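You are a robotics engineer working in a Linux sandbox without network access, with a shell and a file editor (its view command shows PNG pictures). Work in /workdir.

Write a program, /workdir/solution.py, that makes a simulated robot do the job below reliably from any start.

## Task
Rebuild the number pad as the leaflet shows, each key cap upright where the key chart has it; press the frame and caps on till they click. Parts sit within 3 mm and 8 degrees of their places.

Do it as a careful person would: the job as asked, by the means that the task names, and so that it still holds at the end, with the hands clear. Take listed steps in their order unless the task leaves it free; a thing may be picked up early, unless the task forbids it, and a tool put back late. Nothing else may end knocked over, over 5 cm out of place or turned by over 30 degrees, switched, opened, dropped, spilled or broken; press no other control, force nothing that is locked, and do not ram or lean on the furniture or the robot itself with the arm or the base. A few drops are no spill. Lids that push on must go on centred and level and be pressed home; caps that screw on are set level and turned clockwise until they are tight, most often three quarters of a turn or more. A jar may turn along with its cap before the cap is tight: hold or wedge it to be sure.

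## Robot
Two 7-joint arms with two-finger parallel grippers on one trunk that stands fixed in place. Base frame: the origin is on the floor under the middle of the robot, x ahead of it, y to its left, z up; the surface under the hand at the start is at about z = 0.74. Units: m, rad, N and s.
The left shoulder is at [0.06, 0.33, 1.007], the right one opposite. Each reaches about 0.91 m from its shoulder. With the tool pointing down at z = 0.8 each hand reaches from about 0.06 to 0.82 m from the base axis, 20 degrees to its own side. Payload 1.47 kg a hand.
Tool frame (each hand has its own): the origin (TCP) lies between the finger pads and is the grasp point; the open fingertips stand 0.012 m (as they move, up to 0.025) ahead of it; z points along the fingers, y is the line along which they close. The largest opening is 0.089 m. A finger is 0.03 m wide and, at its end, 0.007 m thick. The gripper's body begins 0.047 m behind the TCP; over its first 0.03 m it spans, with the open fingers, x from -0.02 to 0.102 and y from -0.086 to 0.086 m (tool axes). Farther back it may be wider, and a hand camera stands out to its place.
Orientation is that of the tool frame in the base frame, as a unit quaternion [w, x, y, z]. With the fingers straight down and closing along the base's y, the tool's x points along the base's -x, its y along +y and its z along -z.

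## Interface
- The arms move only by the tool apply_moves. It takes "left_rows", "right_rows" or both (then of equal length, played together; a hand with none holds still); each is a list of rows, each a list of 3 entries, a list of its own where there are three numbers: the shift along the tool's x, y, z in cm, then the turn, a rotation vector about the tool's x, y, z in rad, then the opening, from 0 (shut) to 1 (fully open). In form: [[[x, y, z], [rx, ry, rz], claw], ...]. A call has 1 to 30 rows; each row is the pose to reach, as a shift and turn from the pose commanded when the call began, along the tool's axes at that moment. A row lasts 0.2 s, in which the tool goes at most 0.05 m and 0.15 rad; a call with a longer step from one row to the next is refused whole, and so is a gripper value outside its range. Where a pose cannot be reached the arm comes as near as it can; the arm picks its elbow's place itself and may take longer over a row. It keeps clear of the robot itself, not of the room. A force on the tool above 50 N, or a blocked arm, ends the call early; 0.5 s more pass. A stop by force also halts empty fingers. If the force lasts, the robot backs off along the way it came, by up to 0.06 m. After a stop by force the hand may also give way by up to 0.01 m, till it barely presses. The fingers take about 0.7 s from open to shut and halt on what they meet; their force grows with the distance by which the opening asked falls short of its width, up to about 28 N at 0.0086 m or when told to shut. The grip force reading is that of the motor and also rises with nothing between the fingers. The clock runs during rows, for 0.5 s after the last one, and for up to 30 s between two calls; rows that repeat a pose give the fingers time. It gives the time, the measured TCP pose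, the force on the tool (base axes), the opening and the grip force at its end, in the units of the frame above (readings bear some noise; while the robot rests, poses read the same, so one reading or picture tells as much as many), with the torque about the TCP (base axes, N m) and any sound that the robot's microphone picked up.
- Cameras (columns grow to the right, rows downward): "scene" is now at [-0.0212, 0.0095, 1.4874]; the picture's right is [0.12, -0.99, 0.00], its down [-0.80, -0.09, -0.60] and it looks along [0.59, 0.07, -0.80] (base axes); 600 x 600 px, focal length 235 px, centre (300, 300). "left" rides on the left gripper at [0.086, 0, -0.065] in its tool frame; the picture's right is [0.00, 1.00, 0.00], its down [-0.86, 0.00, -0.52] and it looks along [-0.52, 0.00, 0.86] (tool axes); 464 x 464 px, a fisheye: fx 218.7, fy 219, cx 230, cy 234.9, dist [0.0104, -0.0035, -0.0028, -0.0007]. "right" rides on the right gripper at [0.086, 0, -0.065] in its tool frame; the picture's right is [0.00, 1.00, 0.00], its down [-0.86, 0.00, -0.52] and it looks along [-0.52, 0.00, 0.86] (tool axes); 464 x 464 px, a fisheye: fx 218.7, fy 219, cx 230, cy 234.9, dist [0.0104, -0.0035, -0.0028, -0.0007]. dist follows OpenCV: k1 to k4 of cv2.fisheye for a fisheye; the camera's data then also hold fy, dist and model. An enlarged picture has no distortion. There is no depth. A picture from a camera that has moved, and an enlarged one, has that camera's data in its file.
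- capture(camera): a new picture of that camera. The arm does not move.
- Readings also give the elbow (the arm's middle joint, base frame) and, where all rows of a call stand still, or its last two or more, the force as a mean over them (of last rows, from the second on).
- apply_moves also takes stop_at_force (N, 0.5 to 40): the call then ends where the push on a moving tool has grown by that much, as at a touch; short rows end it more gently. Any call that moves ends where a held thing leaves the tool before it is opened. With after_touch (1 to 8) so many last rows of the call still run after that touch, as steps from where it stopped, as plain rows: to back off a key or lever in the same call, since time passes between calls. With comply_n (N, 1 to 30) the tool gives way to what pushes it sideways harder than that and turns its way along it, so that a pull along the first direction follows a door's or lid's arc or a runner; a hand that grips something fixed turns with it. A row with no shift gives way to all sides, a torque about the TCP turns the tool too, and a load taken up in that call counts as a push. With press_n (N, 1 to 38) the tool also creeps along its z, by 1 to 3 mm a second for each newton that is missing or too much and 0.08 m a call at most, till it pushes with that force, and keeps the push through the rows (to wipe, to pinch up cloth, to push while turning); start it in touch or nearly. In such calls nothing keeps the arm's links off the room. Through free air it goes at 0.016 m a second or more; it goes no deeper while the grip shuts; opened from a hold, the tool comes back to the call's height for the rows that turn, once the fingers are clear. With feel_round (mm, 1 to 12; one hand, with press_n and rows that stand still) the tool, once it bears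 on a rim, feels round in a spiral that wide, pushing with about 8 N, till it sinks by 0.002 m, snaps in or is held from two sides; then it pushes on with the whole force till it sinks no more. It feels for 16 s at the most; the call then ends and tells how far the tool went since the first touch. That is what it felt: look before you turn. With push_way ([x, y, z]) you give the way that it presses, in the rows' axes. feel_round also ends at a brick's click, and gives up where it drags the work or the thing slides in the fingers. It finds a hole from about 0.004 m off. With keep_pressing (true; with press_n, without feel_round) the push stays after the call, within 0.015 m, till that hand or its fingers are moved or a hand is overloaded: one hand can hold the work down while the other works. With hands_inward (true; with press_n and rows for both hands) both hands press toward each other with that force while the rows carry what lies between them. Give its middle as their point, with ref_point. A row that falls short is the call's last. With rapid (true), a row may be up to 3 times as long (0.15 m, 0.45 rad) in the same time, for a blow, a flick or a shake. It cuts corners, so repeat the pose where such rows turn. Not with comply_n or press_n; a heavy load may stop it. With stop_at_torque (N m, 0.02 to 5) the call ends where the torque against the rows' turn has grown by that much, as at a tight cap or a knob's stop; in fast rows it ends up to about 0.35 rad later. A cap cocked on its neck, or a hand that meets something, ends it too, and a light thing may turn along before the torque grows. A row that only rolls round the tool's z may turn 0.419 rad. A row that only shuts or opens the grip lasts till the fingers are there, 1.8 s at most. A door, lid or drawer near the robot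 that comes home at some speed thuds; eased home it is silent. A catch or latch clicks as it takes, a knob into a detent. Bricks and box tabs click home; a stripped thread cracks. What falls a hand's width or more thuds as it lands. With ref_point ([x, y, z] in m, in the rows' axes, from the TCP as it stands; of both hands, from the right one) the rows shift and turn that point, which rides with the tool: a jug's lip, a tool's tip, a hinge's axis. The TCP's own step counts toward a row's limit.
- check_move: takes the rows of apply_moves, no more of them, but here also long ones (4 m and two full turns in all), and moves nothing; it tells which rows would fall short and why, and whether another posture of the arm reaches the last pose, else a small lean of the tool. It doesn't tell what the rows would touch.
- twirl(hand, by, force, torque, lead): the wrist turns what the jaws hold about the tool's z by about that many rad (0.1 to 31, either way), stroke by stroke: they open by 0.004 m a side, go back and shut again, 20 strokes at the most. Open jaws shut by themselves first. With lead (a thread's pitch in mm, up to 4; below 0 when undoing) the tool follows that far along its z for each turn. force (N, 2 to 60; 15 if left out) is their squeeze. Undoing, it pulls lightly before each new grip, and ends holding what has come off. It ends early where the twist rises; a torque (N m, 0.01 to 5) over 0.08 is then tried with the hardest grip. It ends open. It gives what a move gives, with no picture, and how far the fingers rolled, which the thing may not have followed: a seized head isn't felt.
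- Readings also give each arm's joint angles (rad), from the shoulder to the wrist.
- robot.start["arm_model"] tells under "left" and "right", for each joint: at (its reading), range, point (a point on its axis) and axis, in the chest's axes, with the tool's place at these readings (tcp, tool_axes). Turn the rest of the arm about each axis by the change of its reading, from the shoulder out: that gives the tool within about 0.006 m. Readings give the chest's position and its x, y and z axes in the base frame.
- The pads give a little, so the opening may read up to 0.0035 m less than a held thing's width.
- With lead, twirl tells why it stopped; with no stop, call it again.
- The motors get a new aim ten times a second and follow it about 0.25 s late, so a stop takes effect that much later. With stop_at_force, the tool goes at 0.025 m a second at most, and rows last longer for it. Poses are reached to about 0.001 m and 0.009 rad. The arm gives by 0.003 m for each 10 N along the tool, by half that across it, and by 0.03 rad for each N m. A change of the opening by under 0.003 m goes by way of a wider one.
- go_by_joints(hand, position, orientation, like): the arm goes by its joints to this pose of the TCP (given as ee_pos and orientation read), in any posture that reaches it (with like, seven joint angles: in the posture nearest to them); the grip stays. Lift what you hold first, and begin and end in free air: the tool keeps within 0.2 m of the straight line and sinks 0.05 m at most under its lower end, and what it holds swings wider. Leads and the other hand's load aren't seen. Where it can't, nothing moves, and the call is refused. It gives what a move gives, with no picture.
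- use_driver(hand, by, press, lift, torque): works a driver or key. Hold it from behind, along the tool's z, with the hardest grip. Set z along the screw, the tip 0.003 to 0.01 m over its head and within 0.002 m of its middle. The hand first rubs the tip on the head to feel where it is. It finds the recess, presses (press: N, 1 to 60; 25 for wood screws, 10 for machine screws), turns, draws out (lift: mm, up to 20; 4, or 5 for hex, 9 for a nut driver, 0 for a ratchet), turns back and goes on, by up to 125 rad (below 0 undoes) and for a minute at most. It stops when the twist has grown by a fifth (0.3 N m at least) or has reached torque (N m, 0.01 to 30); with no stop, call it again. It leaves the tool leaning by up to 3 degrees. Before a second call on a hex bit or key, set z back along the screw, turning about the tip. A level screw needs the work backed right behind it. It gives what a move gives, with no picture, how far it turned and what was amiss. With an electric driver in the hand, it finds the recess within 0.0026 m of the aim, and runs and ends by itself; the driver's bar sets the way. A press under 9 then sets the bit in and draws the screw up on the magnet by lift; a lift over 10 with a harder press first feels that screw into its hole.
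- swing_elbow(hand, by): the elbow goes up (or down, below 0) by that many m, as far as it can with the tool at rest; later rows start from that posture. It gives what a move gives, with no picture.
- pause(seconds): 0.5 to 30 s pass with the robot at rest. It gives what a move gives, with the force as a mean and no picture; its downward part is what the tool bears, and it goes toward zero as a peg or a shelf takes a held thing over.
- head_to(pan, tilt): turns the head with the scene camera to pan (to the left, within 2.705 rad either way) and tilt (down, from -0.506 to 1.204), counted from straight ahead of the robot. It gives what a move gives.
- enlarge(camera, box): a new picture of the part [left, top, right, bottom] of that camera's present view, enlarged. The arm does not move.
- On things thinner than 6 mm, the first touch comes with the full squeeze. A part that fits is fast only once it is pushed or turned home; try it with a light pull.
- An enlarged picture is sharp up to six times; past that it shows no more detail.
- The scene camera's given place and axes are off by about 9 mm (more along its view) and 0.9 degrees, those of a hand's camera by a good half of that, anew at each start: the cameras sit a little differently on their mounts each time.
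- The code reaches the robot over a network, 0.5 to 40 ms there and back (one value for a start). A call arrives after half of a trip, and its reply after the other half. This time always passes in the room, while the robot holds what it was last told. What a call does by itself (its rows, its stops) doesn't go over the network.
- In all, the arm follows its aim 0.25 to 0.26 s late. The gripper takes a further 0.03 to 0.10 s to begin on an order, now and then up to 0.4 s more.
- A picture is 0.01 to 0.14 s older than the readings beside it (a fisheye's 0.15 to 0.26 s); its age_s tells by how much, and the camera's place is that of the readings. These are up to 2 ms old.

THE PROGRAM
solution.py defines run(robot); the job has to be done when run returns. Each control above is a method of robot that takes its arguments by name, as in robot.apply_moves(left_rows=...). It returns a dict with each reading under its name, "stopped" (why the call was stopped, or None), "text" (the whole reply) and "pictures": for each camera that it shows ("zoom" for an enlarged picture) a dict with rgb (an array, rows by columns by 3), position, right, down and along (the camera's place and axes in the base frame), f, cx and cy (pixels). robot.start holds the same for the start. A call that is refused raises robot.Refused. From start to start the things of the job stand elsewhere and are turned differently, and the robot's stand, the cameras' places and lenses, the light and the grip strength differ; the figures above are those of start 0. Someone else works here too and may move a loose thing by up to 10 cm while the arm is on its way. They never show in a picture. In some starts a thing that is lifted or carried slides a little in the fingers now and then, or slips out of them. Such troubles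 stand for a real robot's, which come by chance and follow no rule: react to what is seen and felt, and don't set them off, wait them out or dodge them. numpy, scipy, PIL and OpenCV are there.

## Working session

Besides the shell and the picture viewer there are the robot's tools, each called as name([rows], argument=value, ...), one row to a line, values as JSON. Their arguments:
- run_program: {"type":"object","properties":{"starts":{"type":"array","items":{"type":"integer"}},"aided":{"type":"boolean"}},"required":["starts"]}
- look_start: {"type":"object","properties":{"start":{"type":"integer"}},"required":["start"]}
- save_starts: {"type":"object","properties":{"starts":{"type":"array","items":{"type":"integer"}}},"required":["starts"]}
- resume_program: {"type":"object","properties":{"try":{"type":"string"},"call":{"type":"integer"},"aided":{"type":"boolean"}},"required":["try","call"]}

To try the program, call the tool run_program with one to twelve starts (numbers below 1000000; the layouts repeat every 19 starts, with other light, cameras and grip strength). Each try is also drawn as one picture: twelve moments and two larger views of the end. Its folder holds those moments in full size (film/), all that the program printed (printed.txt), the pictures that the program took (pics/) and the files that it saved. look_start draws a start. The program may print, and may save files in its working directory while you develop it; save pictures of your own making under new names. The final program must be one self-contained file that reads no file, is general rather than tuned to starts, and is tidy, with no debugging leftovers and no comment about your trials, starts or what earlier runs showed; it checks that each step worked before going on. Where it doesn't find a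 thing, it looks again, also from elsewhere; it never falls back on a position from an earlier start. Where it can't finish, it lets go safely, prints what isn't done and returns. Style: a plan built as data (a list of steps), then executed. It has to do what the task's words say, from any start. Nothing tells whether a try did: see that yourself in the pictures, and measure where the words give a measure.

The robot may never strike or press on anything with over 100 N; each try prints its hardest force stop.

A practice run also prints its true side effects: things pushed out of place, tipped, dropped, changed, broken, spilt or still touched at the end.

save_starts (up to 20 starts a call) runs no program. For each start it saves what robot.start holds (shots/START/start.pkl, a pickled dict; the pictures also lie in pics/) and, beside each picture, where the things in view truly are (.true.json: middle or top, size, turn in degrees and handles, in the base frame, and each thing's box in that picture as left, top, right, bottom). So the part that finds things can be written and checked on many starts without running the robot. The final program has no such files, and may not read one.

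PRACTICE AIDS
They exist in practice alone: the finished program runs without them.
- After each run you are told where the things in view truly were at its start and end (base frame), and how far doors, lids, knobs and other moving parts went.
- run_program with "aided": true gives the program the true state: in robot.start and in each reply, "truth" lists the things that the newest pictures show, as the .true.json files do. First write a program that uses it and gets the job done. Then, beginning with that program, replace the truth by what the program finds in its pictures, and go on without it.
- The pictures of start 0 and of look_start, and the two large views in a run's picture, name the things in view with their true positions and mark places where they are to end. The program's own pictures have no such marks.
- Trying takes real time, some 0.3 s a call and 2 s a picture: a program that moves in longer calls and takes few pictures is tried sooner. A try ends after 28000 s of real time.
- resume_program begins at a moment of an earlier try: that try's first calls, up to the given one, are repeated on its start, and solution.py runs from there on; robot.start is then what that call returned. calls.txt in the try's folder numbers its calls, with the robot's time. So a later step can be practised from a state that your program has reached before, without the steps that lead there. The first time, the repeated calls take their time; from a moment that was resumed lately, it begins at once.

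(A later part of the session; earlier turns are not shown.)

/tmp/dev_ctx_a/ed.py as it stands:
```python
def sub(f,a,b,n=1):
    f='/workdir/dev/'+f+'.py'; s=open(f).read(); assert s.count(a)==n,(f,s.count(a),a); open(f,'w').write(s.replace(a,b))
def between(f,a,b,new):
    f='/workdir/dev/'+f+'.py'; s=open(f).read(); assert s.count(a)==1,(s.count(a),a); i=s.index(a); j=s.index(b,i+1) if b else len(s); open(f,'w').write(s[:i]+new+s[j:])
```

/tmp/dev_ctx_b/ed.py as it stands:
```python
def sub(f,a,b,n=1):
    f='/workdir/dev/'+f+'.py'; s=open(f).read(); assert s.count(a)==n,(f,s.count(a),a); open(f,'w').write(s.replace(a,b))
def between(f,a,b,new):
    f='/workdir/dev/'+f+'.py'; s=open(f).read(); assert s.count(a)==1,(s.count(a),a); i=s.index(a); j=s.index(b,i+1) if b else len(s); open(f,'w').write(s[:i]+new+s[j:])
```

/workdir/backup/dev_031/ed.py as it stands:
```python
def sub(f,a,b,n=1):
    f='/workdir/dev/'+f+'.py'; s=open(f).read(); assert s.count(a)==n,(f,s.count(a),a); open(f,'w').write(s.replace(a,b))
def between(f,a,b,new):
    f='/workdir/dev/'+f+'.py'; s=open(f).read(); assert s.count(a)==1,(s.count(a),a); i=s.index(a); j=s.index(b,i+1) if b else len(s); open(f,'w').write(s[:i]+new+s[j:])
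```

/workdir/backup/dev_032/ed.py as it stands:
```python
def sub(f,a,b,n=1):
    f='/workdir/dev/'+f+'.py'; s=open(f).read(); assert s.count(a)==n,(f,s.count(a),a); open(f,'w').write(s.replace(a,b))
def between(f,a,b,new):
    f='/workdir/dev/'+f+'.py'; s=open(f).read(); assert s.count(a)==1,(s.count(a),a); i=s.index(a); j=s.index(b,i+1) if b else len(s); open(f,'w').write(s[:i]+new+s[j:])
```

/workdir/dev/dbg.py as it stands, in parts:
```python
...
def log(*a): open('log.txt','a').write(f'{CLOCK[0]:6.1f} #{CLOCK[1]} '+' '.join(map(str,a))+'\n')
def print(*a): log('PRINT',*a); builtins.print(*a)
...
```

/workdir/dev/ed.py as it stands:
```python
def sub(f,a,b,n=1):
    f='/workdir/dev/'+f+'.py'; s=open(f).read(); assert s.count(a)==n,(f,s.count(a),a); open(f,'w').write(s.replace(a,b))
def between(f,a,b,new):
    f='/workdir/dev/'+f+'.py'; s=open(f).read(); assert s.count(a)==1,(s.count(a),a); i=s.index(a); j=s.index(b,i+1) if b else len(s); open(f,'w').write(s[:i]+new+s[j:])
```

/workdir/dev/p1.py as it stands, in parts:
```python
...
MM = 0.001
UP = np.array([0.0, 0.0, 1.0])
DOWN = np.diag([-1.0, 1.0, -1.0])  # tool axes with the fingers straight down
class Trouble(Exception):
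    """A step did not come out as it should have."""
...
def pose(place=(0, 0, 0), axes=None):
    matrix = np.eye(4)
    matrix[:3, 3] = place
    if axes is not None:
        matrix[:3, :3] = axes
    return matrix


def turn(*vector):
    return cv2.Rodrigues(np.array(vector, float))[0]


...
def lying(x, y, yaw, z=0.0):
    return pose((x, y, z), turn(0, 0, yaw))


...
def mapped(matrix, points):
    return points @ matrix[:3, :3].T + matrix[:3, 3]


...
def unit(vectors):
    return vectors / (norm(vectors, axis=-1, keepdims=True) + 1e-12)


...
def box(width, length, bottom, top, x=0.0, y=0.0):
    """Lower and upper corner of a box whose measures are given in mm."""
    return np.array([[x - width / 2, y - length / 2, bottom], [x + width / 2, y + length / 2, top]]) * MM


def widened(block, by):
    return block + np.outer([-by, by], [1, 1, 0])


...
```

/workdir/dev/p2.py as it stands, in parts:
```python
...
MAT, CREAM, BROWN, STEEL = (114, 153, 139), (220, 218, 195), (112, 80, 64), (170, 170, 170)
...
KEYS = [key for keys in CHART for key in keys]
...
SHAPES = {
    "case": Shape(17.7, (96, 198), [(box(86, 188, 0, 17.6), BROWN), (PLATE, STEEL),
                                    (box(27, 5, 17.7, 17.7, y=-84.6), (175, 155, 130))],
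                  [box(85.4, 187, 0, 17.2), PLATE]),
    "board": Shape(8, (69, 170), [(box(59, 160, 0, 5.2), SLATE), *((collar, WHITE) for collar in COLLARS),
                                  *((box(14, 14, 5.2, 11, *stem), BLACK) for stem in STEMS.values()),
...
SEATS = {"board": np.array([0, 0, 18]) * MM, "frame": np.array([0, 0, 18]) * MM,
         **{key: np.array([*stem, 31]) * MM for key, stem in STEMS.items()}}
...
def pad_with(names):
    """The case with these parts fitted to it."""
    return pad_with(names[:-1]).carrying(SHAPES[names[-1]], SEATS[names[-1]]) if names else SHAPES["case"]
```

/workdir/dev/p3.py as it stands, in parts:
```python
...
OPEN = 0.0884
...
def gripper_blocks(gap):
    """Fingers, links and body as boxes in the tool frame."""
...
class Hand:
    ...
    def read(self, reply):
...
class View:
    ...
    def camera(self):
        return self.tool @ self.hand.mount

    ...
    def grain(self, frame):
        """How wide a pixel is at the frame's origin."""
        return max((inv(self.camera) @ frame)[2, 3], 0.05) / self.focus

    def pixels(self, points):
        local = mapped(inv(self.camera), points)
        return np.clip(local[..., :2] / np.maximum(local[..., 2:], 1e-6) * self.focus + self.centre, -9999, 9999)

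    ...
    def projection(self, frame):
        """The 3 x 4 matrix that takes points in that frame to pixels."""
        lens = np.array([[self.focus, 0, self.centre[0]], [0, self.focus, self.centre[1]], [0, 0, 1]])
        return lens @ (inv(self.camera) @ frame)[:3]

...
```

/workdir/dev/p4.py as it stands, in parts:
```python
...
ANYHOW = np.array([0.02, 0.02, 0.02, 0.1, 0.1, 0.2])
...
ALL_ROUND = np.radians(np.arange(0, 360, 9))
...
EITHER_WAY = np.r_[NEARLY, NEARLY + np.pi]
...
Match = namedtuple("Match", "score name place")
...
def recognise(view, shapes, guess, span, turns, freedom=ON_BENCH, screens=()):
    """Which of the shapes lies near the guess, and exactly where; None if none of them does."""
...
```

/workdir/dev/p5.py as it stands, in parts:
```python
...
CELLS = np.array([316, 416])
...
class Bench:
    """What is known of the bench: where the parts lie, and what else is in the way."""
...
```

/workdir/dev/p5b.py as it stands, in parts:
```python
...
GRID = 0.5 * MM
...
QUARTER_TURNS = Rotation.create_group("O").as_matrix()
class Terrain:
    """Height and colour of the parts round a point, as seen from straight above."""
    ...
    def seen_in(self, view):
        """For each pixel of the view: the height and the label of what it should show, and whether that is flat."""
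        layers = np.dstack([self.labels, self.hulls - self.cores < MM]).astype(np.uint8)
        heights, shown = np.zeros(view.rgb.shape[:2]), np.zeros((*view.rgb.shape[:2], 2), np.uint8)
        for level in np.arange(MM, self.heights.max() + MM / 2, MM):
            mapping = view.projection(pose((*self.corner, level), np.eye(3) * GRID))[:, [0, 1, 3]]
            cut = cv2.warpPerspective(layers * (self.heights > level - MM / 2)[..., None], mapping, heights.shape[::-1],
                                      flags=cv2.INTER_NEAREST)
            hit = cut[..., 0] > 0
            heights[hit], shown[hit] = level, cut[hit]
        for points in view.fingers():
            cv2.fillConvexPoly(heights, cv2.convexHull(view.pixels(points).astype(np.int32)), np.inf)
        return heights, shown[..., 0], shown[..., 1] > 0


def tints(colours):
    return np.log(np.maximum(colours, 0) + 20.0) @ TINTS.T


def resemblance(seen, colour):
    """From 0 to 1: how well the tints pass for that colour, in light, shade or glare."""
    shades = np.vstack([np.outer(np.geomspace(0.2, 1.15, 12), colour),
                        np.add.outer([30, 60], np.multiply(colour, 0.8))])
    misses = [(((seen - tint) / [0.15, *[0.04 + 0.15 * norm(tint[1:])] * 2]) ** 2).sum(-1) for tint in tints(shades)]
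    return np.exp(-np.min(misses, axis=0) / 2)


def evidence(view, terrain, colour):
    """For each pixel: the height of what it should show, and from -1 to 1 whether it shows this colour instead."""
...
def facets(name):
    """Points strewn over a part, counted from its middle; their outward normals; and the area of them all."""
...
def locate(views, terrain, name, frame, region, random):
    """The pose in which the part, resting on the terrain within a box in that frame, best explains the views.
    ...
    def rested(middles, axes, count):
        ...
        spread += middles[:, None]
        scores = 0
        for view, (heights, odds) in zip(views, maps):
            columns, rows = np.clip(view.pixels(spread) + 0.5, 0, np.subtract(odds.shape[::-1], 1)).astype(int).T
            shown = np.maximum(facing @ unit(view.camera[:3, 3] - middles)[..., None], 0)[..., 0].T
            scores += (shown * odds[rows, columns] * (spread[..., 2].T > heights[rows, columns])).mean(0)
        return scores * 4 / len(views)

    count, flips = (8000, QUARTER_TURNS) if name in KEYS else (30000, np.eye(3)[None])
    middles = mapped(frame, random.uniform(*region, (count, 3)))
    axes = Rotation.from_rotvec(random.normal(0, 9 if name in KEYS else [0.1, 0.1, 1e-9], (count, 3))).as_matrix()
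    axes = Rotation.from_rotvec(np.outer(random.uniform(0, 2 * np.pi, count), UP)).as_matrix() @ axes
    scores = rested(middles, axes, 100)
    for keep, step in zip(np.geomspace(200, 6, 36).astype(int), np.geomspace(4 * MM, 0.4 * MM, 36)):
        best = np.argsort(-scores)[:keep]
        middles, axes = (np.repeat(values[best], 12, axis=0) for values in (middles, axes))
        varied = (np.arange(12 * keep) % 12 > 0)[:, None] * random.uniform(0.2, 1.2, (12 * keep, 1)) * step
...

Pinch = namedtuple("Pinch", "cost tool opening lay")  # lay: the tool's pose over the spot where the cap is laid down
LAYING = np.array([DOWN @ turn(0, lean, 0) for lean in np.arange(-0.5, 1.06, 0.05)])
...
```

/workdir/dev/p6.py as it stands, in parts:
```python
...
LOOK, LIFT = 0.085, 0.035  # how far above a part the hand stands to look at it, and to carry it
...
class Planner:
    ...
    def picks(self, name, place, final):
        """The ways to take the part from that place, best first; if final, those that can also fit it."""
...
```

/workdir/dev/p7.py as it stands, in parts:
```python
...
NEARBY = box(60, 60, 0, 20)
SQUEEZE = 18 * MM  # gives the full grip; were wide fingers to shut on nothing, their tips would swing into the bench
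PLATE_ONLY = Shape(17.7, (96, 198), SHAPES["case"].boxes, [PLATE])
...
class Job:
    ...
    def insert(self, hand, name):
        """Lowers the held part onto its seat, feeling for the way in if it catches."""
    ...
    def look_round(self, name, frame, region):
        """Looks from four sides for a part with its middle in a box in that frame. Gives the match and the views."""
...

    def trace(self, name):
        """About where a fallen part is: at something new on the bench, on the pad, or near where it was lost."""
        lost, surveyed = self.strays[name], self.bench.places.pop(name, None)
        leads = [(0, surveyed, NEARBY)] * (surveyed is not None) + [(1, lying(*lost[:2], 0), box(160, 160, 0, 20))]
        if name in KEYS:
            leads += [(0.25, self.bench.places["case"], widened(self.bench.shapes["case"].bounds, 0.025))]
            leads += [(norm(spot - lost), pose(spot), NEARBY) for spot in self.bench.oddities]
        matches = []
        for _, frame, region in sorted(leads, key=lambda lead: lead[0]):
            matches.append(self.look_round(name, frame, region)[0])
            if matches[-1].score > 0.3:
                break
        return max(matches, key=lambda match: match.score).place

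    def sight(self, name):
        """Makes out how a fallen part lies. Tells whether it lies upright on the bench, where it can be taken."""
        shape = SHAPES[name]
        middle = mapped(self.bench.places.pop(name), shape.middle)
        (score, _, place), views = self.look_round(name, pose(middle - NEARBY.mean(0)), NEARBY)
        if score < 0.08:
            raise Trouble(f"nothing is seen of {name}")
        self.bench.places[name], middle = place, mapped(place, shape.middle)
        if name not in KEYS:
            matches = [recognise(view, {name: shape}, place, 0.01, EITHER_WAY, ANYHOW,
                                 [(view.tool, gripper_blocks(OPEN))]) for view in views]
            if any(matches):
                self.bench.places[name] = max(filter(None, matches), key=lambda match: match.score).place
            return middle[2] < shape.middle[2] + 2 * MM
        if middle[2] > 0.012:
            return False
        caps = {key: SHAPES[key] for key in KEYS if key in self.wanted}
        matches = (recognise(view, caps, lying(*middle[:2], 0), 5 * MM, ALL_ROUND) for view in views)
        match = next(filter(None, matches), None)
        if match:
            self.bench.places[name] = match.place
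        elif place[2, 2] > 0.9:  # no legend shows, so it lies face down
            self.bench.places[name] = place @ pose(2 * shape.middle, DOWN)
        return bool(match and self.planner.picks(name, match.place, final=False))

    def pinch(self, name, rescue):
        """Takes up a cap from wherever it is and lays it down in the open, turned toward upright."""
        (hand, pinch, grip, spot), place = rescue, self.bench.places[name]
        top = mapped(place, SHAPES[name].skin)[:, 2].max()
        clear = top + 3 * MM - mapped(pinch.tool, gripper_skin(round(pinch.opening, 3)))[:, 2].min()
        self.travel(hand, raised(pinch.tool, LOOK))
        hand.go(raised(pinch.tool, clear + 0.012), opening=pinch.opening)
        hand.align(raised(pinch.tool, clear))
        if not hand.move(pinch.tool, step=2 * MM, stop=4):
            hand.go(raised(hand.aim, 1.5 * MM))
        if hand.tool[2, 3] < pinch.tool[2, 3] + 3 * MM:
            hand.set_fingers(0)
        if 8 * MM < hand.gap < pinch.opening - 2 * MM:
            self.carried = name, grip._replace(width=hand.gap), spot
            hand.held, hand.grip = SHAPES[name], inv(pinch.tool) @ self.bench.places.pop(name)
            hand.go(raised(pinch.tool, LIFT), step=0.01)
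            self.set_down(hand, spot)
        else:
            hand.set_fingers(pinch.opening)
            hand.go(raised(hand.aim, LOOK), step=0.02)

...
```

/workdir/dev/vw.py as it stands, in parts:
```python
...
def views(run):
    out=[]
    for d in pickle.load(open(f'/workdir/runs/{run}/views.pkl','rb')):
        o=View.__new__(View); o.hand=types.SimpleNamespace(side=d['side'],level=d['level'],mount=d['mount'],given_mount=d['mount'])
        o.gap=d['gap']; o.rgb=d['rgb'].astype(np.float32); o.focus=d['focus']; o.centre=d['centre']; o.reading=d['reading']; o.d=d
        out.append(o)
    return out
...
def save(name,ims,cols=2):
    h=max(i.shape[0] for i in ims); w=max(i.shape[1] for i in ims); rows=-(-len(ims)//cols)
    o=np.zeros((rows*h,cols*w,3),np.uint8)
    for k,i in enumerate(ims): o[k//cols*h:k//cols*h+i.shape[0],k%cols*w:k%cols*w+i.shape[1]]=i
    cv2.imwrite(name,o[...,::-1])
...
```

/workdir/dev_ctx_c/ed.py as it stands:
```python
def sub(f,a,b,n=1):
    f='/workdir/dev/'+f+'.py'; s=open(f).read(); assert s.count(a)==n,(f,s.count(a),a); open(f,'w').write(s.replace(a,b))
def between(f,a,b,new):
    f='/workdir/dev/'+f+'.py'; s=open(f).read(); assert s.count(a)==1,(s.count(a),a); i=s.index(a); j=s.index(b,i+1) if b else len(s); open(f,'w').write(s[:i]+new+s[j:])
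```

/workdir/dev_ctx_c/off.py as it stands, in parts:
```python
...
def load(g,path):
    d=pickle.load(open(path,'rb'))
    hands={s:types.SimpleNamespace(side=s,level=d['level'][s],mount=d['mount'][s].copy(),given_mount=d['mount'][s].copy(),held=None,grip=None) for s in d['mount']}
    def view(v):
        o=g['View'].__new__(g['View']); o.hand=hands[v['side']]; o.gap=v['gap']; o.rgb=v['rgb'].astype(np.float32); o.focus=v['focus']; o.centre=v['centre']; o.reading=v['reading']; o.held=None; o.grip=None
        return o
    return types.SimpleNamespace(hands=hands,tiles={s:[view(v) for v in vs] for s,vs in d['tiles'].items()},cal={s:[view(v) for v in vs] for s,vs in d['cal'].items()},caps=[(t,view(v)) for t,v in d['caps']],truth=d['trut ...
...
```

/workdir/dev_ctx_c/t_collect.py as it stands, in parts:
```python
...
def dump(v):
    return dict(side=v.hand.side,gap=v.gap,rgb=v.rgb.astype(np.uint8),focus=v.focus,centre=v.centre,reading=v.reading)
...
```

```bash
cd /workdir && cat > dev/looks.py <<'E'
"""collect all look_round groups, and evaluate locate on them"""
import sys,re,os; sys.path.insert(0,'/workdir/dev')
from vw import *
RUNS=[r for r in sorted(os.listdir('/workdir/runs')) if os.path.exists(f'/workdir/runs/{r}/views.pkl') and os.path.exists(f'/workdir/runs/{r}/log.txt') and ' LOOK ' in open(f'/workdir/runs/{r}/log.txt').read()]
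def groups(run):
    V=[v for v in views(run) if 'look_round' in v.d['who']]; C=pickle.load(open(f'/workdir/runs/{run}/ckpt.pkl','rb')); last=0
    for l in open(f'/workdir/runs/{run}/log.txt'):
        m=re.match(r'\s*[\d.]+ #(\d+)\s+LOOK (\S+) (\d) views',l)
        if not m: continue
        call,name=int(m[1]),m[2]; W=[v for v in V if last<v.d['call']<=call]; last=call
        if len(W)<2: continue
        P=W[0].d['points']; ax=unit(np.array([P[4]-P[0],P[2]-P[0],P[1]-P[0]])); half=np.array([norm(P[4]-P[0]),norm(P[2]-P[0]),norm(P[1]-P[0])])/2-np.array([1,1,0])*SHAPES[name].size.max()*0.7
        b=Bench(); b.places=dict(W[0].d['places']); b.shapes['case']=pad_with(tuple(W[0].d['fitted'])); b.clutter=[c for c in C if c['call']<=call][-1]['clutter']
        if b.clutter.shape!=tuple(CELLS[::-1]): b.clutter=np.pad(b.clutter,((0,0),(CELLS[0]-b.clutter.shape[1],0)))
        yield dict(run=run,call=call,name=name,views=W,frame=pose(P.mean(0),ax.T),region=np.array([-half,half]),bench=b,truth=W[-1].d['truth'],line=l)
def true_of(G):
    """the true thing that is not explained by a known place"""
    t=G['truth']; name=G['name']
    if name not in KEYS: c=[x for x in t if x['name']=={'board':'switch board','frame':'top frame'}[name]]
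    else:
        b=G['bench']; known=[mapped(p,SHAPES[n].middle) for n,p in b.places.items() if n in KEYS and n!=name]+[mapped(b.places['case'],SEATS[n]+SHAPES[n].middle) for n in G['views'][0].d['fitted'] if n in KEYS]
        c=[x for x in t if x['name']=='key cap' and all(norm(np.array(x['centre'])-UP*0.74-k)>0.006 for k in known)]
    return min(c,key=lambda x:norm(np.array(x['centre'])-UP*0.74-G['frame'][:3,3])) if c else None
def evaluate(G,seed=0):
    m=locate(G['views'],Terrain(G['bench'],G['frame'][:3,3],G['name']),G['name'],G['frame'],G['region'],np.random.default_rng(seed))
    x=true_of(G); c=mapped(m.place,SHAPES[G['name']].middle); tilt=np.degrees(np.arccos(np.clip(m.place[2,2],-1,1)))
    if x is None: return dict(score=m.score,there=False,err=999,tilt=tilt,true=0)
    tc=np.array(x['centre'])-UP*0.74
    return dict(score=m.score,there=bool((np.abs(mapped(inv(G['frame']),tc))[:2]<G['region'][1,:2]+0.008).all()),err=norm(c-tc)*1000,tilt=tilt,true=x.get('tilt',0))
if __name__=='__main__':
    tag,part=sys.argv[1],int(sys.argv[2]); out={}
    for run in RUNS[part::2]:
        seen=set()
        for G in groups(run):
            key=(G['name'],tuple(np.round(G['frame'][:2,3]/0.004)),round(G['region'][1,0],2),len(G['views'][0].d['fitted']))
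            if key in seen: continue
            seen.add(key); out[run,G['call'],G['name']]=evaluate(G)
    pickle.dump(out,open(f'/tmp/looks_{tag}_{part}.pkl','wb'))
E
cat > /tmp/cmp.py <<'E'
import sys,pickle,numpy as np
R=[{**pickle.load(open(f'/tmp/looks_{t}_0.pkl','rb')),**pickle.load(open(f'/tmp/looks_{t}_1.pkl','rb'))} for t in sys.argv[1:]]
for k in sorted(R[0]):
    rs=[r[k] for r in R]; r=rs[0]
    odd=any((x['there'] and (x['score']<0.3 or x['err']>3 or abs(x['tilt']-x['true'])>25)) or (not x['there'] and x['score']>0.05 and x['err']>5) for x in rs)
    if odd: print(*k,'there' if r['there'] else 'ABSENT','true tilt',r['true'],' | '.join('%.2f err %.1f tilt %.0f'%(x['score'],x['err'],x['tilt']) for x in rs))
for r in R:
    t=[x for x in r.values() if x['there']]; a=[x for x in r.values() if not x['there'] and x['err']>5]
    print(len(t),'there: score p5 %.2f med %.2f err med %.2f p90 %.2f tilt bad %d;'%(np.percentile([x['score'] for x in t],5),np.median([x['score'] for x in t]),np.median([x['err'] for x in t]),np.percentile([x['err'] for x in t],90),sum(abs(x['tilt']-x['true'])>25 for x in t)),len(a),'absent: max %.2f'%max(x['score'] for x in a))
E
cd dev; export OMP_NUM_THREADS=1; time (python3 looks.py old 0 & python3 looks.py old 1; wait); python3 /tmp/cmp.py old
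```

```text
Traceback (most recent call last):
  File "/workdir/dev/looks.py", line 34, in <module>
    for G in groups(run):
             ~~~~~~^^^^^
  File "/workdir/dev/looks.py", line 13, in groups
    b=Bench(); b.places=dict(W[0].d['places']); b.shapes['case']=pad_with(tuple(W[0].d['fitted'])); b.clutter=[c for c in C if c['call']<=call][-1]['clutter']
                                                                                                              ~~~~~~~~~~~~~~~~~~~~~~~~~~~~~~~~~~~~~^^^^^^^^^^^
KeyError: 'clutter'
Traceback (most recent call last):
  File "/workdir/dev/looks.py", line 34, in <module>
    for G in groups(run):
             ~~~~~~^^^^^
  File "/workdir/dev/looks.py", line 13, in groups
    b=Bench(); b.places=dict(W[0].d['places']); b.shapes['case']=pad_with(tuple(W[0].d['fitted'])); b.clutter=[c for c in C if c['call']<=call][-1]['clutter']
                                                                                                              ~~~~~~~~~~~~~~~~~~~~~~~~~~~~~~~~~~~~~^^^^^^^^^^^
KeyError: 'clutter'

real	0m2.977s
user	0m1.570s
sys	0m2.801s
Traceback (most recent call last):
  File "/tmp/cmp.py", line 2, in <module>
    R=[{**pickle.load(open(f'/tmp/looks_{t}_0.pkl','rb')),**pickle.load(open(f'/tmp/looks_{t}_1.pkl','rb'))} for t in sys.argv[1:]]
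                      ~~~~^^^^^^^^^^^^^^^^^^^^^^^^^^^^^^
FileNotFoundError: [Errno 2] No such file or directory: '/tmp/looks_old_0.pkl'
```

```bash
cd /workdir/dev && sed -i "s/\[-1\]\['clutter'\]/[-1].get('clutter',b.clutter)/" looks.py; export OMP_NUM_THREADS=1; time (python3 looks.py old 0 & python3 looks.py old 1; wait); python3 /tmp/cmp.py old
```

```text
030_start57 203 board there true tilt 11 1.04 err 4.0 tilt 16
030_start57 219 board there true tilt 11 1.04 err 3.6 tilt 14
030_start57 253 board there true tilt 0 0.92 err 3.4 tilt 0
030_start57 2051 + there true tilt 106 0.16 err 1.0 tilt 89
030_start59 294 board there true tilt 0 0.34 err 3.7 tilt 9
030_start59 332 board there true tilt 0 0.60 err 4.2 tilt 0
030_start59 1033 7 ABSENT true tilt 96 0.62 err 317.3 tilt 40
030_start59 1061 7 ABSENT true tilt 96 0.60 err 306.6 tilt 69
030_start59 1091 7 ABSENT true tilt 96 0.72 err 300.2 tilt 99
030_start59 1116 7 ABSENT true tilt 96 0.71 err 302.8 tilt 111
030_start59 1172 7 ABSENT true tilt 96 0.75 err 304.7 tilt 108
030_start59 1198 7 ABSENT true tilt 96 0.78 err 305.8 tilt 109
030_start59 1306 7 ABSENT true tilt 96 0.35 err 319.6 tilt 83
030_start59 1324 7 ABSENT true tilt 96 0.70 err 305.7 tilt 70
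030_start59 1387 7 ABSENT true tilt 96 0.94 err 296.3 tilt 72
030_start59 1487 7 ABSENT true tilt 96 0.83 err 296.4 tilt 74
030_start61 297 board there true tilt 0 0.95 err 4.4 tilt 0
030_start63 403 board there true tilt 0 0.80 err 4.0 tilt 0
030_start63 830 6 ABSENT true tilt 180 0.23 err 372.0 tilt 106
030_start63 846 6 ABSENT true tilt 180 0.57 err 405.0 tilt 85
030_start63 874 6 ABSENT true tilt 180 0.61 err 375.9 tilt 73
030_start63 898 6 ABSENT true tilt 180 0.61 err 410.0 tilt 84
030_start63 1045 6 ABSENT true tilt 180 0.66 err 370.3 tilt 88
030_start63 1061 6 ABSENT true tilt 180 0.63 err 371.5 tilt 91
030_start63 1306 6 ABSENT true tilt 180 0.63 err 369.8 tilt 84
031_start76 334 7 there true tilt 0 0.39 err 4.4 tilt 14
031_start76 350 7 there true tilt 0 0.49 err 3.8 tilt 9
031_start77 194 board there true tilt 0 0.89 err 4.2 tilt 0
031_start77 1167 3 there true tilt 0 0.59 err 2.4 tilt 103
035_start59 328 board there true tilt 0 0.75 err 3.7 tilt 0
035_start61 232 board there true tilt 4 0.40 err 3.3 tilt 6
035_start61 287 board there true tilt 0 0.94 err 4.0 tilt 0
035_start61 1986 0 there true tilt 106 0.80 err 1.6 tilt 4
035_start61 2213 + there true tilt 180 0.35 err 3.0 tilt 129
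035_start61 2229 + there true tilt 180 0.48 err 4.2 tilt 74
035_start61 2266 + there true tilt 106 0.04 err 1.1 tilt 90
035_start61 2372 + there true tilt 106 0.07 err 1.2 tilt 90
035_start63 324 frame there true tilt 0 -0.19 err 2.3 tilt 0
035_start63 340 frame there true tilt 0 -0.15 err 121.1 tilt 15
035_start63 356 frame there true tilt 0 -0.37 err 61.0 tilt 23
035_start68 227 board there true tilt 3 0.34 err 4.1 tilt 2
035_start68 259 board there true tilt 0 0.81 err 3.9 tilt 0
119 there: score p5 0.30 med 0.67 err med 0.96 p90 3.83 tilt bad 4; 42 absent: max 0.94
real	9m29.334s
user	16m18.550s
sys	0m28.282s
```

```bash
cd /workdir/dev && cat > /tmp/b.py <<'E'
import sys; sys.path.insert(0,'/workdir/dev')
from looks import *
for run,call in (('035_start61',2266),('030_start57',2051),('035_start61',613),('035_start61',2229)):
    G=next(G for G in groups(run) if G['call']==call); name=G['name']
    T=Terrain(G['bench'],G['frame'][:3,3],name); m=locate(G['views'],T,name,G['frame'],G['region'],np.random.default_rng(0))
    pts,nrm,_=facets(name); P=mapped(m.place,pts*0.9+SHAPES[name].middle); N=nrm@m.place[:3,:3].T
    print(run,call,name,'own',tints(np.array(SHAPES[name].colour)),'mat',tints(np.array(MAT)))
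    for v in G['views']:
        seen=tints(cv2.GaussianBlur(v.rgb,(0,0),0.7)); seen-=np.median(seen.reshape(-1,3),axis=0)-tints(np.array(MAT))
        vis=(N*unit(v.camera[:3,3]-P)).sum(1)>0.25; px=v.pixels(P).astype(int); s=seen[px[:,1],px[:,0]]
        flat=seen.reshape(-1,3); dark=flat[(flat[:,0]<np.percentile(flat[:,0],8))&(flat[:,0]>np.percentile(flat[:,0],4))]
        print('  up',np.median(s[vis&(N[:,2]>0.6)],axis=0) if (vis&(N[:,2]>0.6)).any() else '','side',np.median(s[vis&(N[:,2]<0.35)],axis=0) if (vis&(N[:,2]<0.35)).any() else '','dark mat',np.median(dark,axis=0),dark.std(0)[1:])
print(tints(np.outer([0.2,0.3,0.45,0.6],MAT)))
E
python3 /tmp/b.py
```

```text
035_start61 2266 + own [ 4.97  0.01 -0.07] mat [5.04 0.26 0.08]
  up [ 4.96  0.05 -0.04] side [4.45 0.14 0.02] dark mat [4.61 0.26 0.09] [0.07 0.04]
  up [ 5.18  0.04 -0.04] side [4.55 0.18 0.05] dark mat [4.85 0.26 0.09] [0.02 0.01]
  up [ 4.86  0.06 -0.03] side [4.35 0.17 0.04] dark mat [4.69 0.26 0.09] [0.03 0.02]
  up [ 5.04  0.08 -0.03] side [ 4.44  0.13 -0.  ] dark mat [4.83 0.25 0.09] [0.02 0.01]
030_start57 2051 + own [ 4.97  0.01 -0.07] mat [5.04 0.26 0.08]
  up [ 5.11  0.04 -0.05] side [ 4.69  0.12 -0.01] dark mat [4.49 0.24 0.09] [0.11 0.05]
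  up [ 5.05  0.06 -0.04] side [ 4.61  0.1  -0.01] dark mat [4.38 0.23 0.09] [0.11 0.06]
  up [ 5.07  0.07 -0.03] side [4.27 0.19 0.05] dark mat [4.78 0.24 0.08] [0.06 0.03]
  up [ 5.08  0.05 -0.04] side [4.5  0.17 0.05] dark mat [4.72 0.24 0.08] [0.07 0.04]
035_start61 613 7 own [ 5.44 -0.01  0.1 ] mat [5.04 0.26 0.08]
  up [ 5.46 -0.01  0.13] side [5.06 0.05 0.16] dark mat [4.84 0.27 0.09] [0.08 0.03]
  up [ 5.3  -0.    0.14] side  dark mat [4.82 0.27 0.09] [0.04 0.01]
  up [5.4  0.01 0.14] side [4.63 0.11 0.19] dark mat [4.91 0.27 0.09] [0.02 0.01]
  up [5.31 0.   0.14] side [4.87 0.04 0.17] dark mat [4.85 0.26 0.09] [0.07 0.03]
035_start61 2229 + own [ 4.97  0.01 -0.07] mat [5.04 0.26 0.08]
  up [ 5.24  0.1  -0.03] side  dark mat [4.29 0.13 0.1 ] [0.08 0.07]
  up [ 4.88  0.07 -0.03] side [4.63 0.05 0.01] dark mat [ 4.39  0.06 -0.03] [0.03 0.07]
  up [ 5.1   0.06 -0.04] side [ 5.1   0.05 -0.04] dark mat [ 4.52  0.05 -0.03] [0.02 0.05]
  up [ 5.    0.07 -0.04] side [ 5.    0.07 -0.04] dark mat [4.22 0.05 0.04] [0.05 0.09]
[[3.85 0.17 0.06]
 [4.1  0.2  0.07]
 [4.39 0.22 0.07]
 [4.61 0.23 0.08]]
```

```bash
cd /workdir && python3 - <<'E'
import sys; sys.path.insert(0,'/workdir/dev')
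from ed import sub
sub('p5b','''    """From 0 to 1: how well the tints pass for that colour, in light, shade or glare."""
    shades = np.vstack([np.outer(np.geomspace(0.2, 1.15, 12), colour),
                        np.add.outer([30, 60], np.multiply(colour, 0.8))])
''','''    """From 0 to 1: how well the tints pass for that colour, in light, shade or glare, or lit only by the mat."""
    shades = np.vstack([np.outer(np.geomspace(0.2, 1.15, 12), colour), np.add.outer([30, 60], np.multiply(colour, 0.8)),
                        np.outer([0.3, 0.4, 0.5, 0.65], colour) * (MAT / np.mean(MAT)) ** 0.6])
''')
sub('p5b','''        for level in np.arange(MM, self.heights.max() + MM / 2, MM):
            mapping = view.projection(pose((*self.corner, level), np.eye(3) * GRID))[:, [0, 1, 3]]
            cut = cv2.warpPerspective(layers * (self.heights > level - MM / 2)[..., None], mapping, heights.shape[::-1],
                                      flags=cv2.INTER_NEAREST)
''','''        for level in np.arange(0, self.heights.max() + MM / 2, MM):
            mapping = view.projection(pose((*self.corner, level), np.eye(3) * GRID))[:, [0, 1, 3]]
            beyond = 0 if level else len(self.colours)  # what lies outside the terrain counts as foreign
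            cut = cv2.warpPerspective(layers * (self.heights > level - MM / 2)[..., None], mapping, heights.shape[::-1],
                                      flags=cv2.INTER_NEAREST, borderValue=beyond)
''')
E
cd dev; export OMP_NUM_THREADS=1; (timeout 3000 python3 looks.py new 0 & timeout 3000 python3 looks.py new 1; wait); python3 /tmp/cmp.py old new | grep -v -E '030_start(59|63).*ABSENT'
```

```text
Still running in the background as job /tmp/bash_jobs.1000/c8ccf667bf18 (pid 4056).
```

```bash
cd /workdir && python3 - <<'E'
import sys; sys.path.insert(0,'/workdir/dev')
from ed import sub,between
between('p7','    def trace(self, name):','    def pinch(self, name, rescue):','''    def trace(self, name):
        """About where a fallen part is: at something new on the bench, on the pad, or near where it was lost."""
        lost, surveyed = self.strays[name], self.bench.places.pop(name, None)
        leads, matches = [(1, lying(*lost[:2], 0), box(160, 160, 0, 20))], []
        if surveyed is not None:
            leads += [(0, surveyed, NEARBY)]
            matches += [Match(FAINT, name, surveyed)]
        if name in KEYS:
            leads += [(0.25, self.bench.places["case"], widened(self.bench.shapes["case"].bounds, 0.025))]
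            leads += [(norm(spot - lost), pose(spot), NEARBY) for spot in self.bench.oddities]
        for _, frame, region in sorted(leads, key=lambda lead: lead[0]):
            matches.append(self.look_round(name, frame, region)[0])
            if matches[-1].score > 0.3:
                break
        return max(matches, key=lambda match: match.score).place

    def upright_in(self, views, name, place):
        """The exact pose of a part near that place if the views show it right side up, or else None."""
        if name in KEYS:
            caps = {key: SHAPES[key] for key in KEYS if key in self.wanted}
            guess = lying(*mapped(place, SHAPES[name].middle)[:2], 0)
            matches = (recognise(view, caps, guess, 5 * MM, ALL_ROUND) for view in views)
            match = next(filter(None, matches), None)
        else:
            matches = (recognise(view, {name: SHAPES[name]}, place, 0.01, EITHER_WAY, ANYHOW,
                                 [(view.tool, gripper_blocks(OPEN))]) for view in views)
            match = max(filter(None, matches), key=lambda match: match.score, default=None)
        return match and match.place

    def sight(self, name):
        """Makes out how a fallen part lies. Tells whether it lies upright on the bench, where it can be taken."""
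        shape, thought = SHAPES[name], self.bench.places.pop(name)
        (score, _, place), views = self.look_round(name, pose(mapped(thought, shape.middle) - NEARBY.mean(0)), NEARBY)
        if score < FAINT:  # its colour doesn't show, but its edges may
            place = thought
        on_bench = mapped(place, shape.middle)[2] < (0.012 if name in KEYS else shape.middle[2] + 2 * MM)
        exact = self.upright_in(views, name, place) if on_bench or name not in KEYS else None
        if exact is not None:
            self.bench.places[name] = exact
            return on_bench and bool(self.planner.picks(name, exact, final=False))
        if score < FAINT:
            raise Trouble(f"nothing is seen of {name}")
        if name in KEYS and on_bench and place[2, 2] > 0.9:  # no legend shows, so it lies face down
            place = place @ pose(2 * shape.middle, DOWN)
        self.bench.places[name] = place
        return on_bench and name not in KEYS

''')
sub('p7','''SQUEEZE = 18''','''FAINT = 0.08  # a fallen part that scores less is not taken as seen
SQUEEZE = 18''')
E
```

```text
(no output)
```

```bash
cat /tmp/bash_jobs.1000/c8ccf667bf18/stdout; cat /tmp/bash_jobs.1000/c8ccf667bf18/stderr | tail -5
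```

```text
030_start57 203 board there true tilt 11 1.04 err 4.0 tilt 16 | 1.11 err 3.7 tilt 17
030_start57 219 board there true tilt 11 1.04 err 3.6 tilt 14 | 1.10 err 3.4 tilt 15
030_start57 253 board there true tilt 0 0.92 err 3.4 tilt 0 | 1.04 err 3.8 tilt 0
030_start57 2051 + there true tilt 106 0.16 err 1.0 tilt 89 | 0.45 err 0.7 tilt 103
030_start59 278 board there true tilt 0 0.33 err 2.4 tilt 7 | 0.37 err 3.5 tilt 10
030_start59 294 board there true tilt 0 0.34 err 3.7 tilt 9 | 0.39 err 4.2 tilt 11
030_start59 332 board there true tilt 0 0.60 err 4.2 tilt 0 | 0.77 err 3.8 tilt 0
030_start61 297 board there true tilt 0 0.95 err 4.4 tilt 0 | 1.03 err 4.1 tilt 0
030_start63 403 board there true tilt 0 0.80 err 4.0 tilt 0 | 0.93 err 3.5 tilt 0
031_start71 517 6 there true tilt 180 0.58 err 0.9 tilt 179 | 0.77 err 3.7 tilt 18
031_start76 334 7 there true tilt 0 0.39 err 4.4 tilt 14 | 0.39 err 4.6 tilt 15
031_start76 350 7 there true tilt 0 0.49 err 3.8 tilt 9 | 0.49 err 3.8 tilt 10
031_start77 194 board there true tilt 0 0.89 err 4.2 tilt 0 | 0.94 err 4.0 tilt 0
031_start77 1167 3 there true tilt 0 0.59 err 2.4 tilt 103 | 0.77 err 0.9 tilt 2
035_start59 328 board there true tilt 0 0.75 err 3.7 tilt 0 | 0.87 err 3.7 tilt 0
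035_start59 607 7 there true tilt 180 0.62 err 1.4 tilt 173 | 0.79 err 4.7 tilt 27
035_start61 232 board there true tilt 4 0.40 err 3.3 tilt 6 | 0.45 err 2.8 tilt 4
035_start61 287 board there true tilt 0 0.94 err 4.0 tilt 0 | 1.02 err 4.1 tilt 0
035_start61 549 7 there true tilt 180 0.62 err 1.4 tilt 178 | 0.79 err 5.1 tilt 26
035_start61 1986 0 there true tilt 106 0.80 err 1.6 tilt 4 | 0.79 err 0.4 tilt 114
035_start61 2213 + there true tilt 180 0.35 err 3.0 tilt 129 | 0.40 err 2.7 tilt 129
035_start61 2229 + there true tilt 180 0.48 err 4.2 tilt 74 | 0.54 err 1.0 tilt 174
035_start61 2266 + there true tilt 106 0.04 err 1.1 tilt 90 | 0.38 err 1.2 tilt 104
035_start61 2372 + there true tilt 106 0.07 err 1.2 tilt 90 | 0.40 err 1.0 tilt 102
035_start63 324 frame there true tilt 0 -0.19 err 2.3 tilt 0 | 1.00 err 1.2 tilt 0
035_start63 340 frame there true tilt 0 -0.15 err 121.1 tilt 15 | 1.00 err 1.4 tilt 0
035_start63 356 frame there true tilt 0 -0.37 err 61.0 tilt 23 | 1.00 err 1.3 tilt 0
035_start63 536 frame ABSENT true tilt 0 -0.03 err 174.2 tilt 3 | 0.15 err 135.8 tilt 0
035_start63 717 frame ABSENT true tilt 0 -0.03 err 129.7 tilt 5 | 0.33 err 23.8 tilt 7
035_start63 894 frame ABSENT true tilt 0 -0.02 err 131.9 tilt 0 | 0.26 err 58.4 tilt 2
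035_start68 227 board there true tilt 3 0.34 err 4.1 tilt 2 | 0.39 err 2.8 tilt 2
035_start68 259 board there true tilt 0 0.81 err 3.9 tilt 0 | 0.92 err 3.3 tilt 0
119 there: score p5 0.30 med 0.67 err med 0.96 p90 3.83 tilt bad 4; 42 absent: max 0.94
119 there: score p5 0.39 med 0.85 err med 0.90 p90 3.69 tilt bad 4; 41 absent: max 0.95
```

```bash
cd /workdir/dev && cat > /tmp/a.py <<'E'
import sys; sys.path.insert(0,'/workdir/dev')
from looks import *
ims=[]
for run,call in (('035_start61',549),('035_start59',607)):
    G=next(G for G in groups(run) if G['call']==call); name=G['name']; V=G['views']
    T=Terrain(G['bench'],G['frame'][:3,3],name); m=locate(V,T,name,G['frame'],G['region'],np.random.default_rng(0))
    A=[];B=[]
    for v in V:
        c=v.pixels(mapped(m.place,SHAPES[name].middle)).astype(int); r=int(0.022/v.grain(m.place)); sl=np.s_[max(c[1]-r,0):c[1]+r,max(c[0]-r,0):c[0]+r]
        e=np.dstack([((evidence(v,T,SHAPES[name].colour)[1]+1)*127).astype(np.uint8)]*3)
        cv2.polylines(e,[cv2.convexHull(v.pixels(mapped(m.place,facets(name)[0]+SHAPES[name].middle)).astype(np.int32))],True,(255,0,0))
        A.append(cv2.resize(v.rgb.astype(np.uint8)[sl],(280,280))); B.append(cv2.resize(e[sl],(280,280)))
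    ims+=A+B
save('/tmp/a.png',ims,4)
E
python3 /tmp/a.py
```

```text
(no output)
```

View /tmp/a.png

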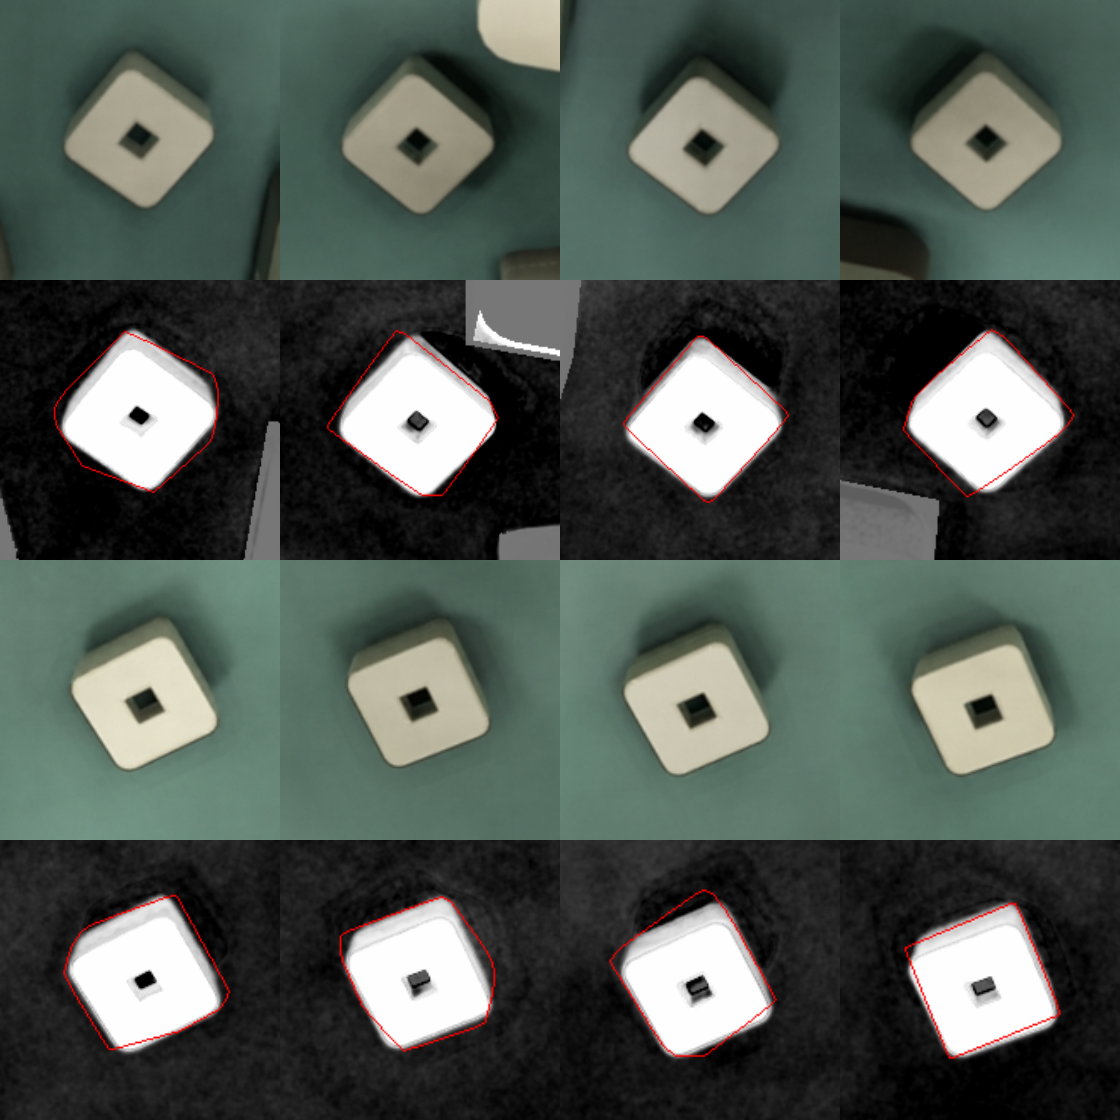

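```bash
cd /workdir/dev && cat > /tmp/c.py <<'E'
import sys; sys.path.insert(0,'/workdir/dev')
from looks import *
from scipy import optimize
for run,call in (('035_start61',549),('035_start59',607),('031_start71',517)):
    G=next(G for G in groups(run) if G['call']==call); name=G['name']; V=G['views']
    T=Terrain(G['bench'],G['frame'][:3,3],name); maps=[evidence(v,T,SHAPES[name].colour) for v in V]; points,normals,_=facets(name)
    def sc(mid,ax):
        sp=points@ax.T+mid; sp[:,2]-=sp[:,2].min(); f=normals@ax.T; s=0
        for v,(h,o) in zip(V,maps):
            c,r=np.clip(v.pixels(sp)+0.5,0,np.subtract(o.shape[::-1],1)).astype(int).T
            s+=(np.maximum(f@unit(v.camera[:3,3]-mid),0)*o[r,c]).mean()
        return s*4/len(V)
    x=true_of(G); tc=np.array(x['centre'])-UP*0.74
    best=max((sc(tc+[dx,dy,0],turn(0,0,yaw)@DOWN),yaw,dx,dy) for yaw in np.radians(range(0,90,3)) for dx in np.arange(-1.5,1.6,0.5)*MM for dy in np.arange(-1.5,1.6,0.5)*MM)
    print(run,call,'face down best %.3f'%best[0],[('%.2f'%(r:=evaluate(G,s))['score'],int(r['tilt'])) for s in range(4)])
E
python3 /tmp/c.py
```

```text
035_start61 549 face down best 0.854 [('0.79', 25), ('0.86', 179), ('0.85', 179), ('0.85', 179)]
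035_start59 607 face down best 0.856 [('0.79', 27), ('0.86', 178), ('0.80', 165), ('0.87', 177)]
031_start71 517 face down best 0.831 [('0.77', 18), ('0.77', 20), ('0.78', 159), ('0.77', 18)]
```

```bash
cd /workdir && python3 - <<'E'
import sys; sys.path.insert(0,'/workdir/dev')
from ed import sub,between
between('p5b','''    count, flips = (8000''','''Pinch = namedtuple''','''    def bred(count, wobble):
        middles = mapped(frame, random.uniform(*region, (count, 3)))
        axes = Rotation.from_rotvec(random.normal(0, wobble, (count, 3))).as_matrix() @ random.choice(flips, count)
        axes = Rotation.from_rotvec(np.outer(random.uniform(0, 2 * np.pi, count), UP)).as_matrix() @ axes
        scores = rested(middles, axes, 100)
        for keep, step in zip(np.geomspace(200, 6, 36).astype(int), np.geomspace(4 * MM, 0.4 * MM, 36)):
            best = np.argsort(-scores)[:keep]
            middles, axes = (np.repeat(values[best], 12, axis=0) for values in (middles, axes))
            varied = (np.arange(12 * keep) % 12 > 0)[:, None] * random.uniform(0.2, 1.2, (12 * keep, 1)) * step
            middles += varied * random.normal(size=middles.shape)
            twists = varied * random.normal(size=middles.shape) * np.minimum(wobble, 2) / shape.size.max()
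            axes = Rotation.from_rotvec(twists).as_matrix() @ axes
            axes[11::12] = axes[11::12] @ random.choice(flips, keep)
            scores = rested(middles, axes, 24000 // keep)
            best = scores.reshape(keep, 12).argmax(1) + 12 * np.arange(keep)
            middles, axes, scores = middles[best], axes[best], scores[best]
        best = scores.argmax()
        return Match(scores[best], name, pose(middles[best], axes[best]) @ pose(-shape.middle))

    XXX


''')
E
git diff 2>/dev/null | head -1; sed -n '/^def locate/,/^Pinch/p' dev/p5b.py | head -5 >/dev/null
python3 - <<'E'
import sys; sys.path.insert(0,'/workdir/dev')
from ed import sub,between
between('p5b','''    def bred(count, wobble):''','''Pinch = namedtuple''','''    def bred(count, flips, askew, nudge):
        middles = mapped(frame, random.uniform(*region, (count, 3)))
        axes = Rotation.from_rotvec(random.normal(0, askew, (count, 3))).as_matrix() @ random.choice(flips, count)
        axes = Rotation.from_rotvec(np.outer(random.uniform(0, 2 * np.pi, count), UP)).as_matrix() @ axes
        scores = rested(middles, axes, 100)
        for keep, step in zip(np.geomspace(200, 6, 36).astype(int), np.geomspace(4 * MM, 0.4 * MM, 36)):
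            best = np.argsort(-scores)[:keep]
            middles, axes = (np.repeat(values[best], 12, axis=0) for values in (middles, axes))
            varied = (np.arange(12 * keep) % 12 > 0)[:, None] * random.uniform(0.2, 1.2, (12 * keep, 1)) * step
            middles += varied * random.normal(size=middles.shape)
            twists = varied * random.normal(size=middles.shape) * nudge / shape.size.max()
            axes = Rotation.from_rotvec(twists).as_matrix() @ axes
            axes[11::12] = axes[11::12] @ random.choice(flips, keep)
            scores = rested(middles, axes, 24000 // keep)
            best = scores.reshape(keep, 12).argmax(1) + 12 * np.arange(keep)
            middles, axes, scores = middles[best], axes[best], scores[best]
        best = scores.argmax()
        return Match(scores[best], name, pose(middles[best], axes[best]) @ pose(-shape.middle))

    if name not in KEYS:
        return bred(30000, [np.eye(3)], [0.1, 0.1, 0], 2)
    anyhow, on_a_face = bred(8000, QUARTER_TURNS, 9, 2), bred(8000, QUARTER_TURNS, 0, [0.2, 0.2, 2])
    return max(anyhow, on_a_face, key=lambda match: match.score)


''')
E
cd dev; OMP_NUM_THREADS=1 python3 /tmp/c.py
```

```text
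035_start61 549 face down best 0.854 [('0.86', 179), ('0.86', 178), ('0.86', 179), ('0.86', 179)]
035_start59 607 face down best 0.856 [('0.87', 177), ('0.87', 178), ('0.87', 177), ('0.87', 177)]
031_start71 517 face down best 0.831 [('0.83', 179), ('0.83', 178), ('0.83', 179), ('0.83', 179)]
```

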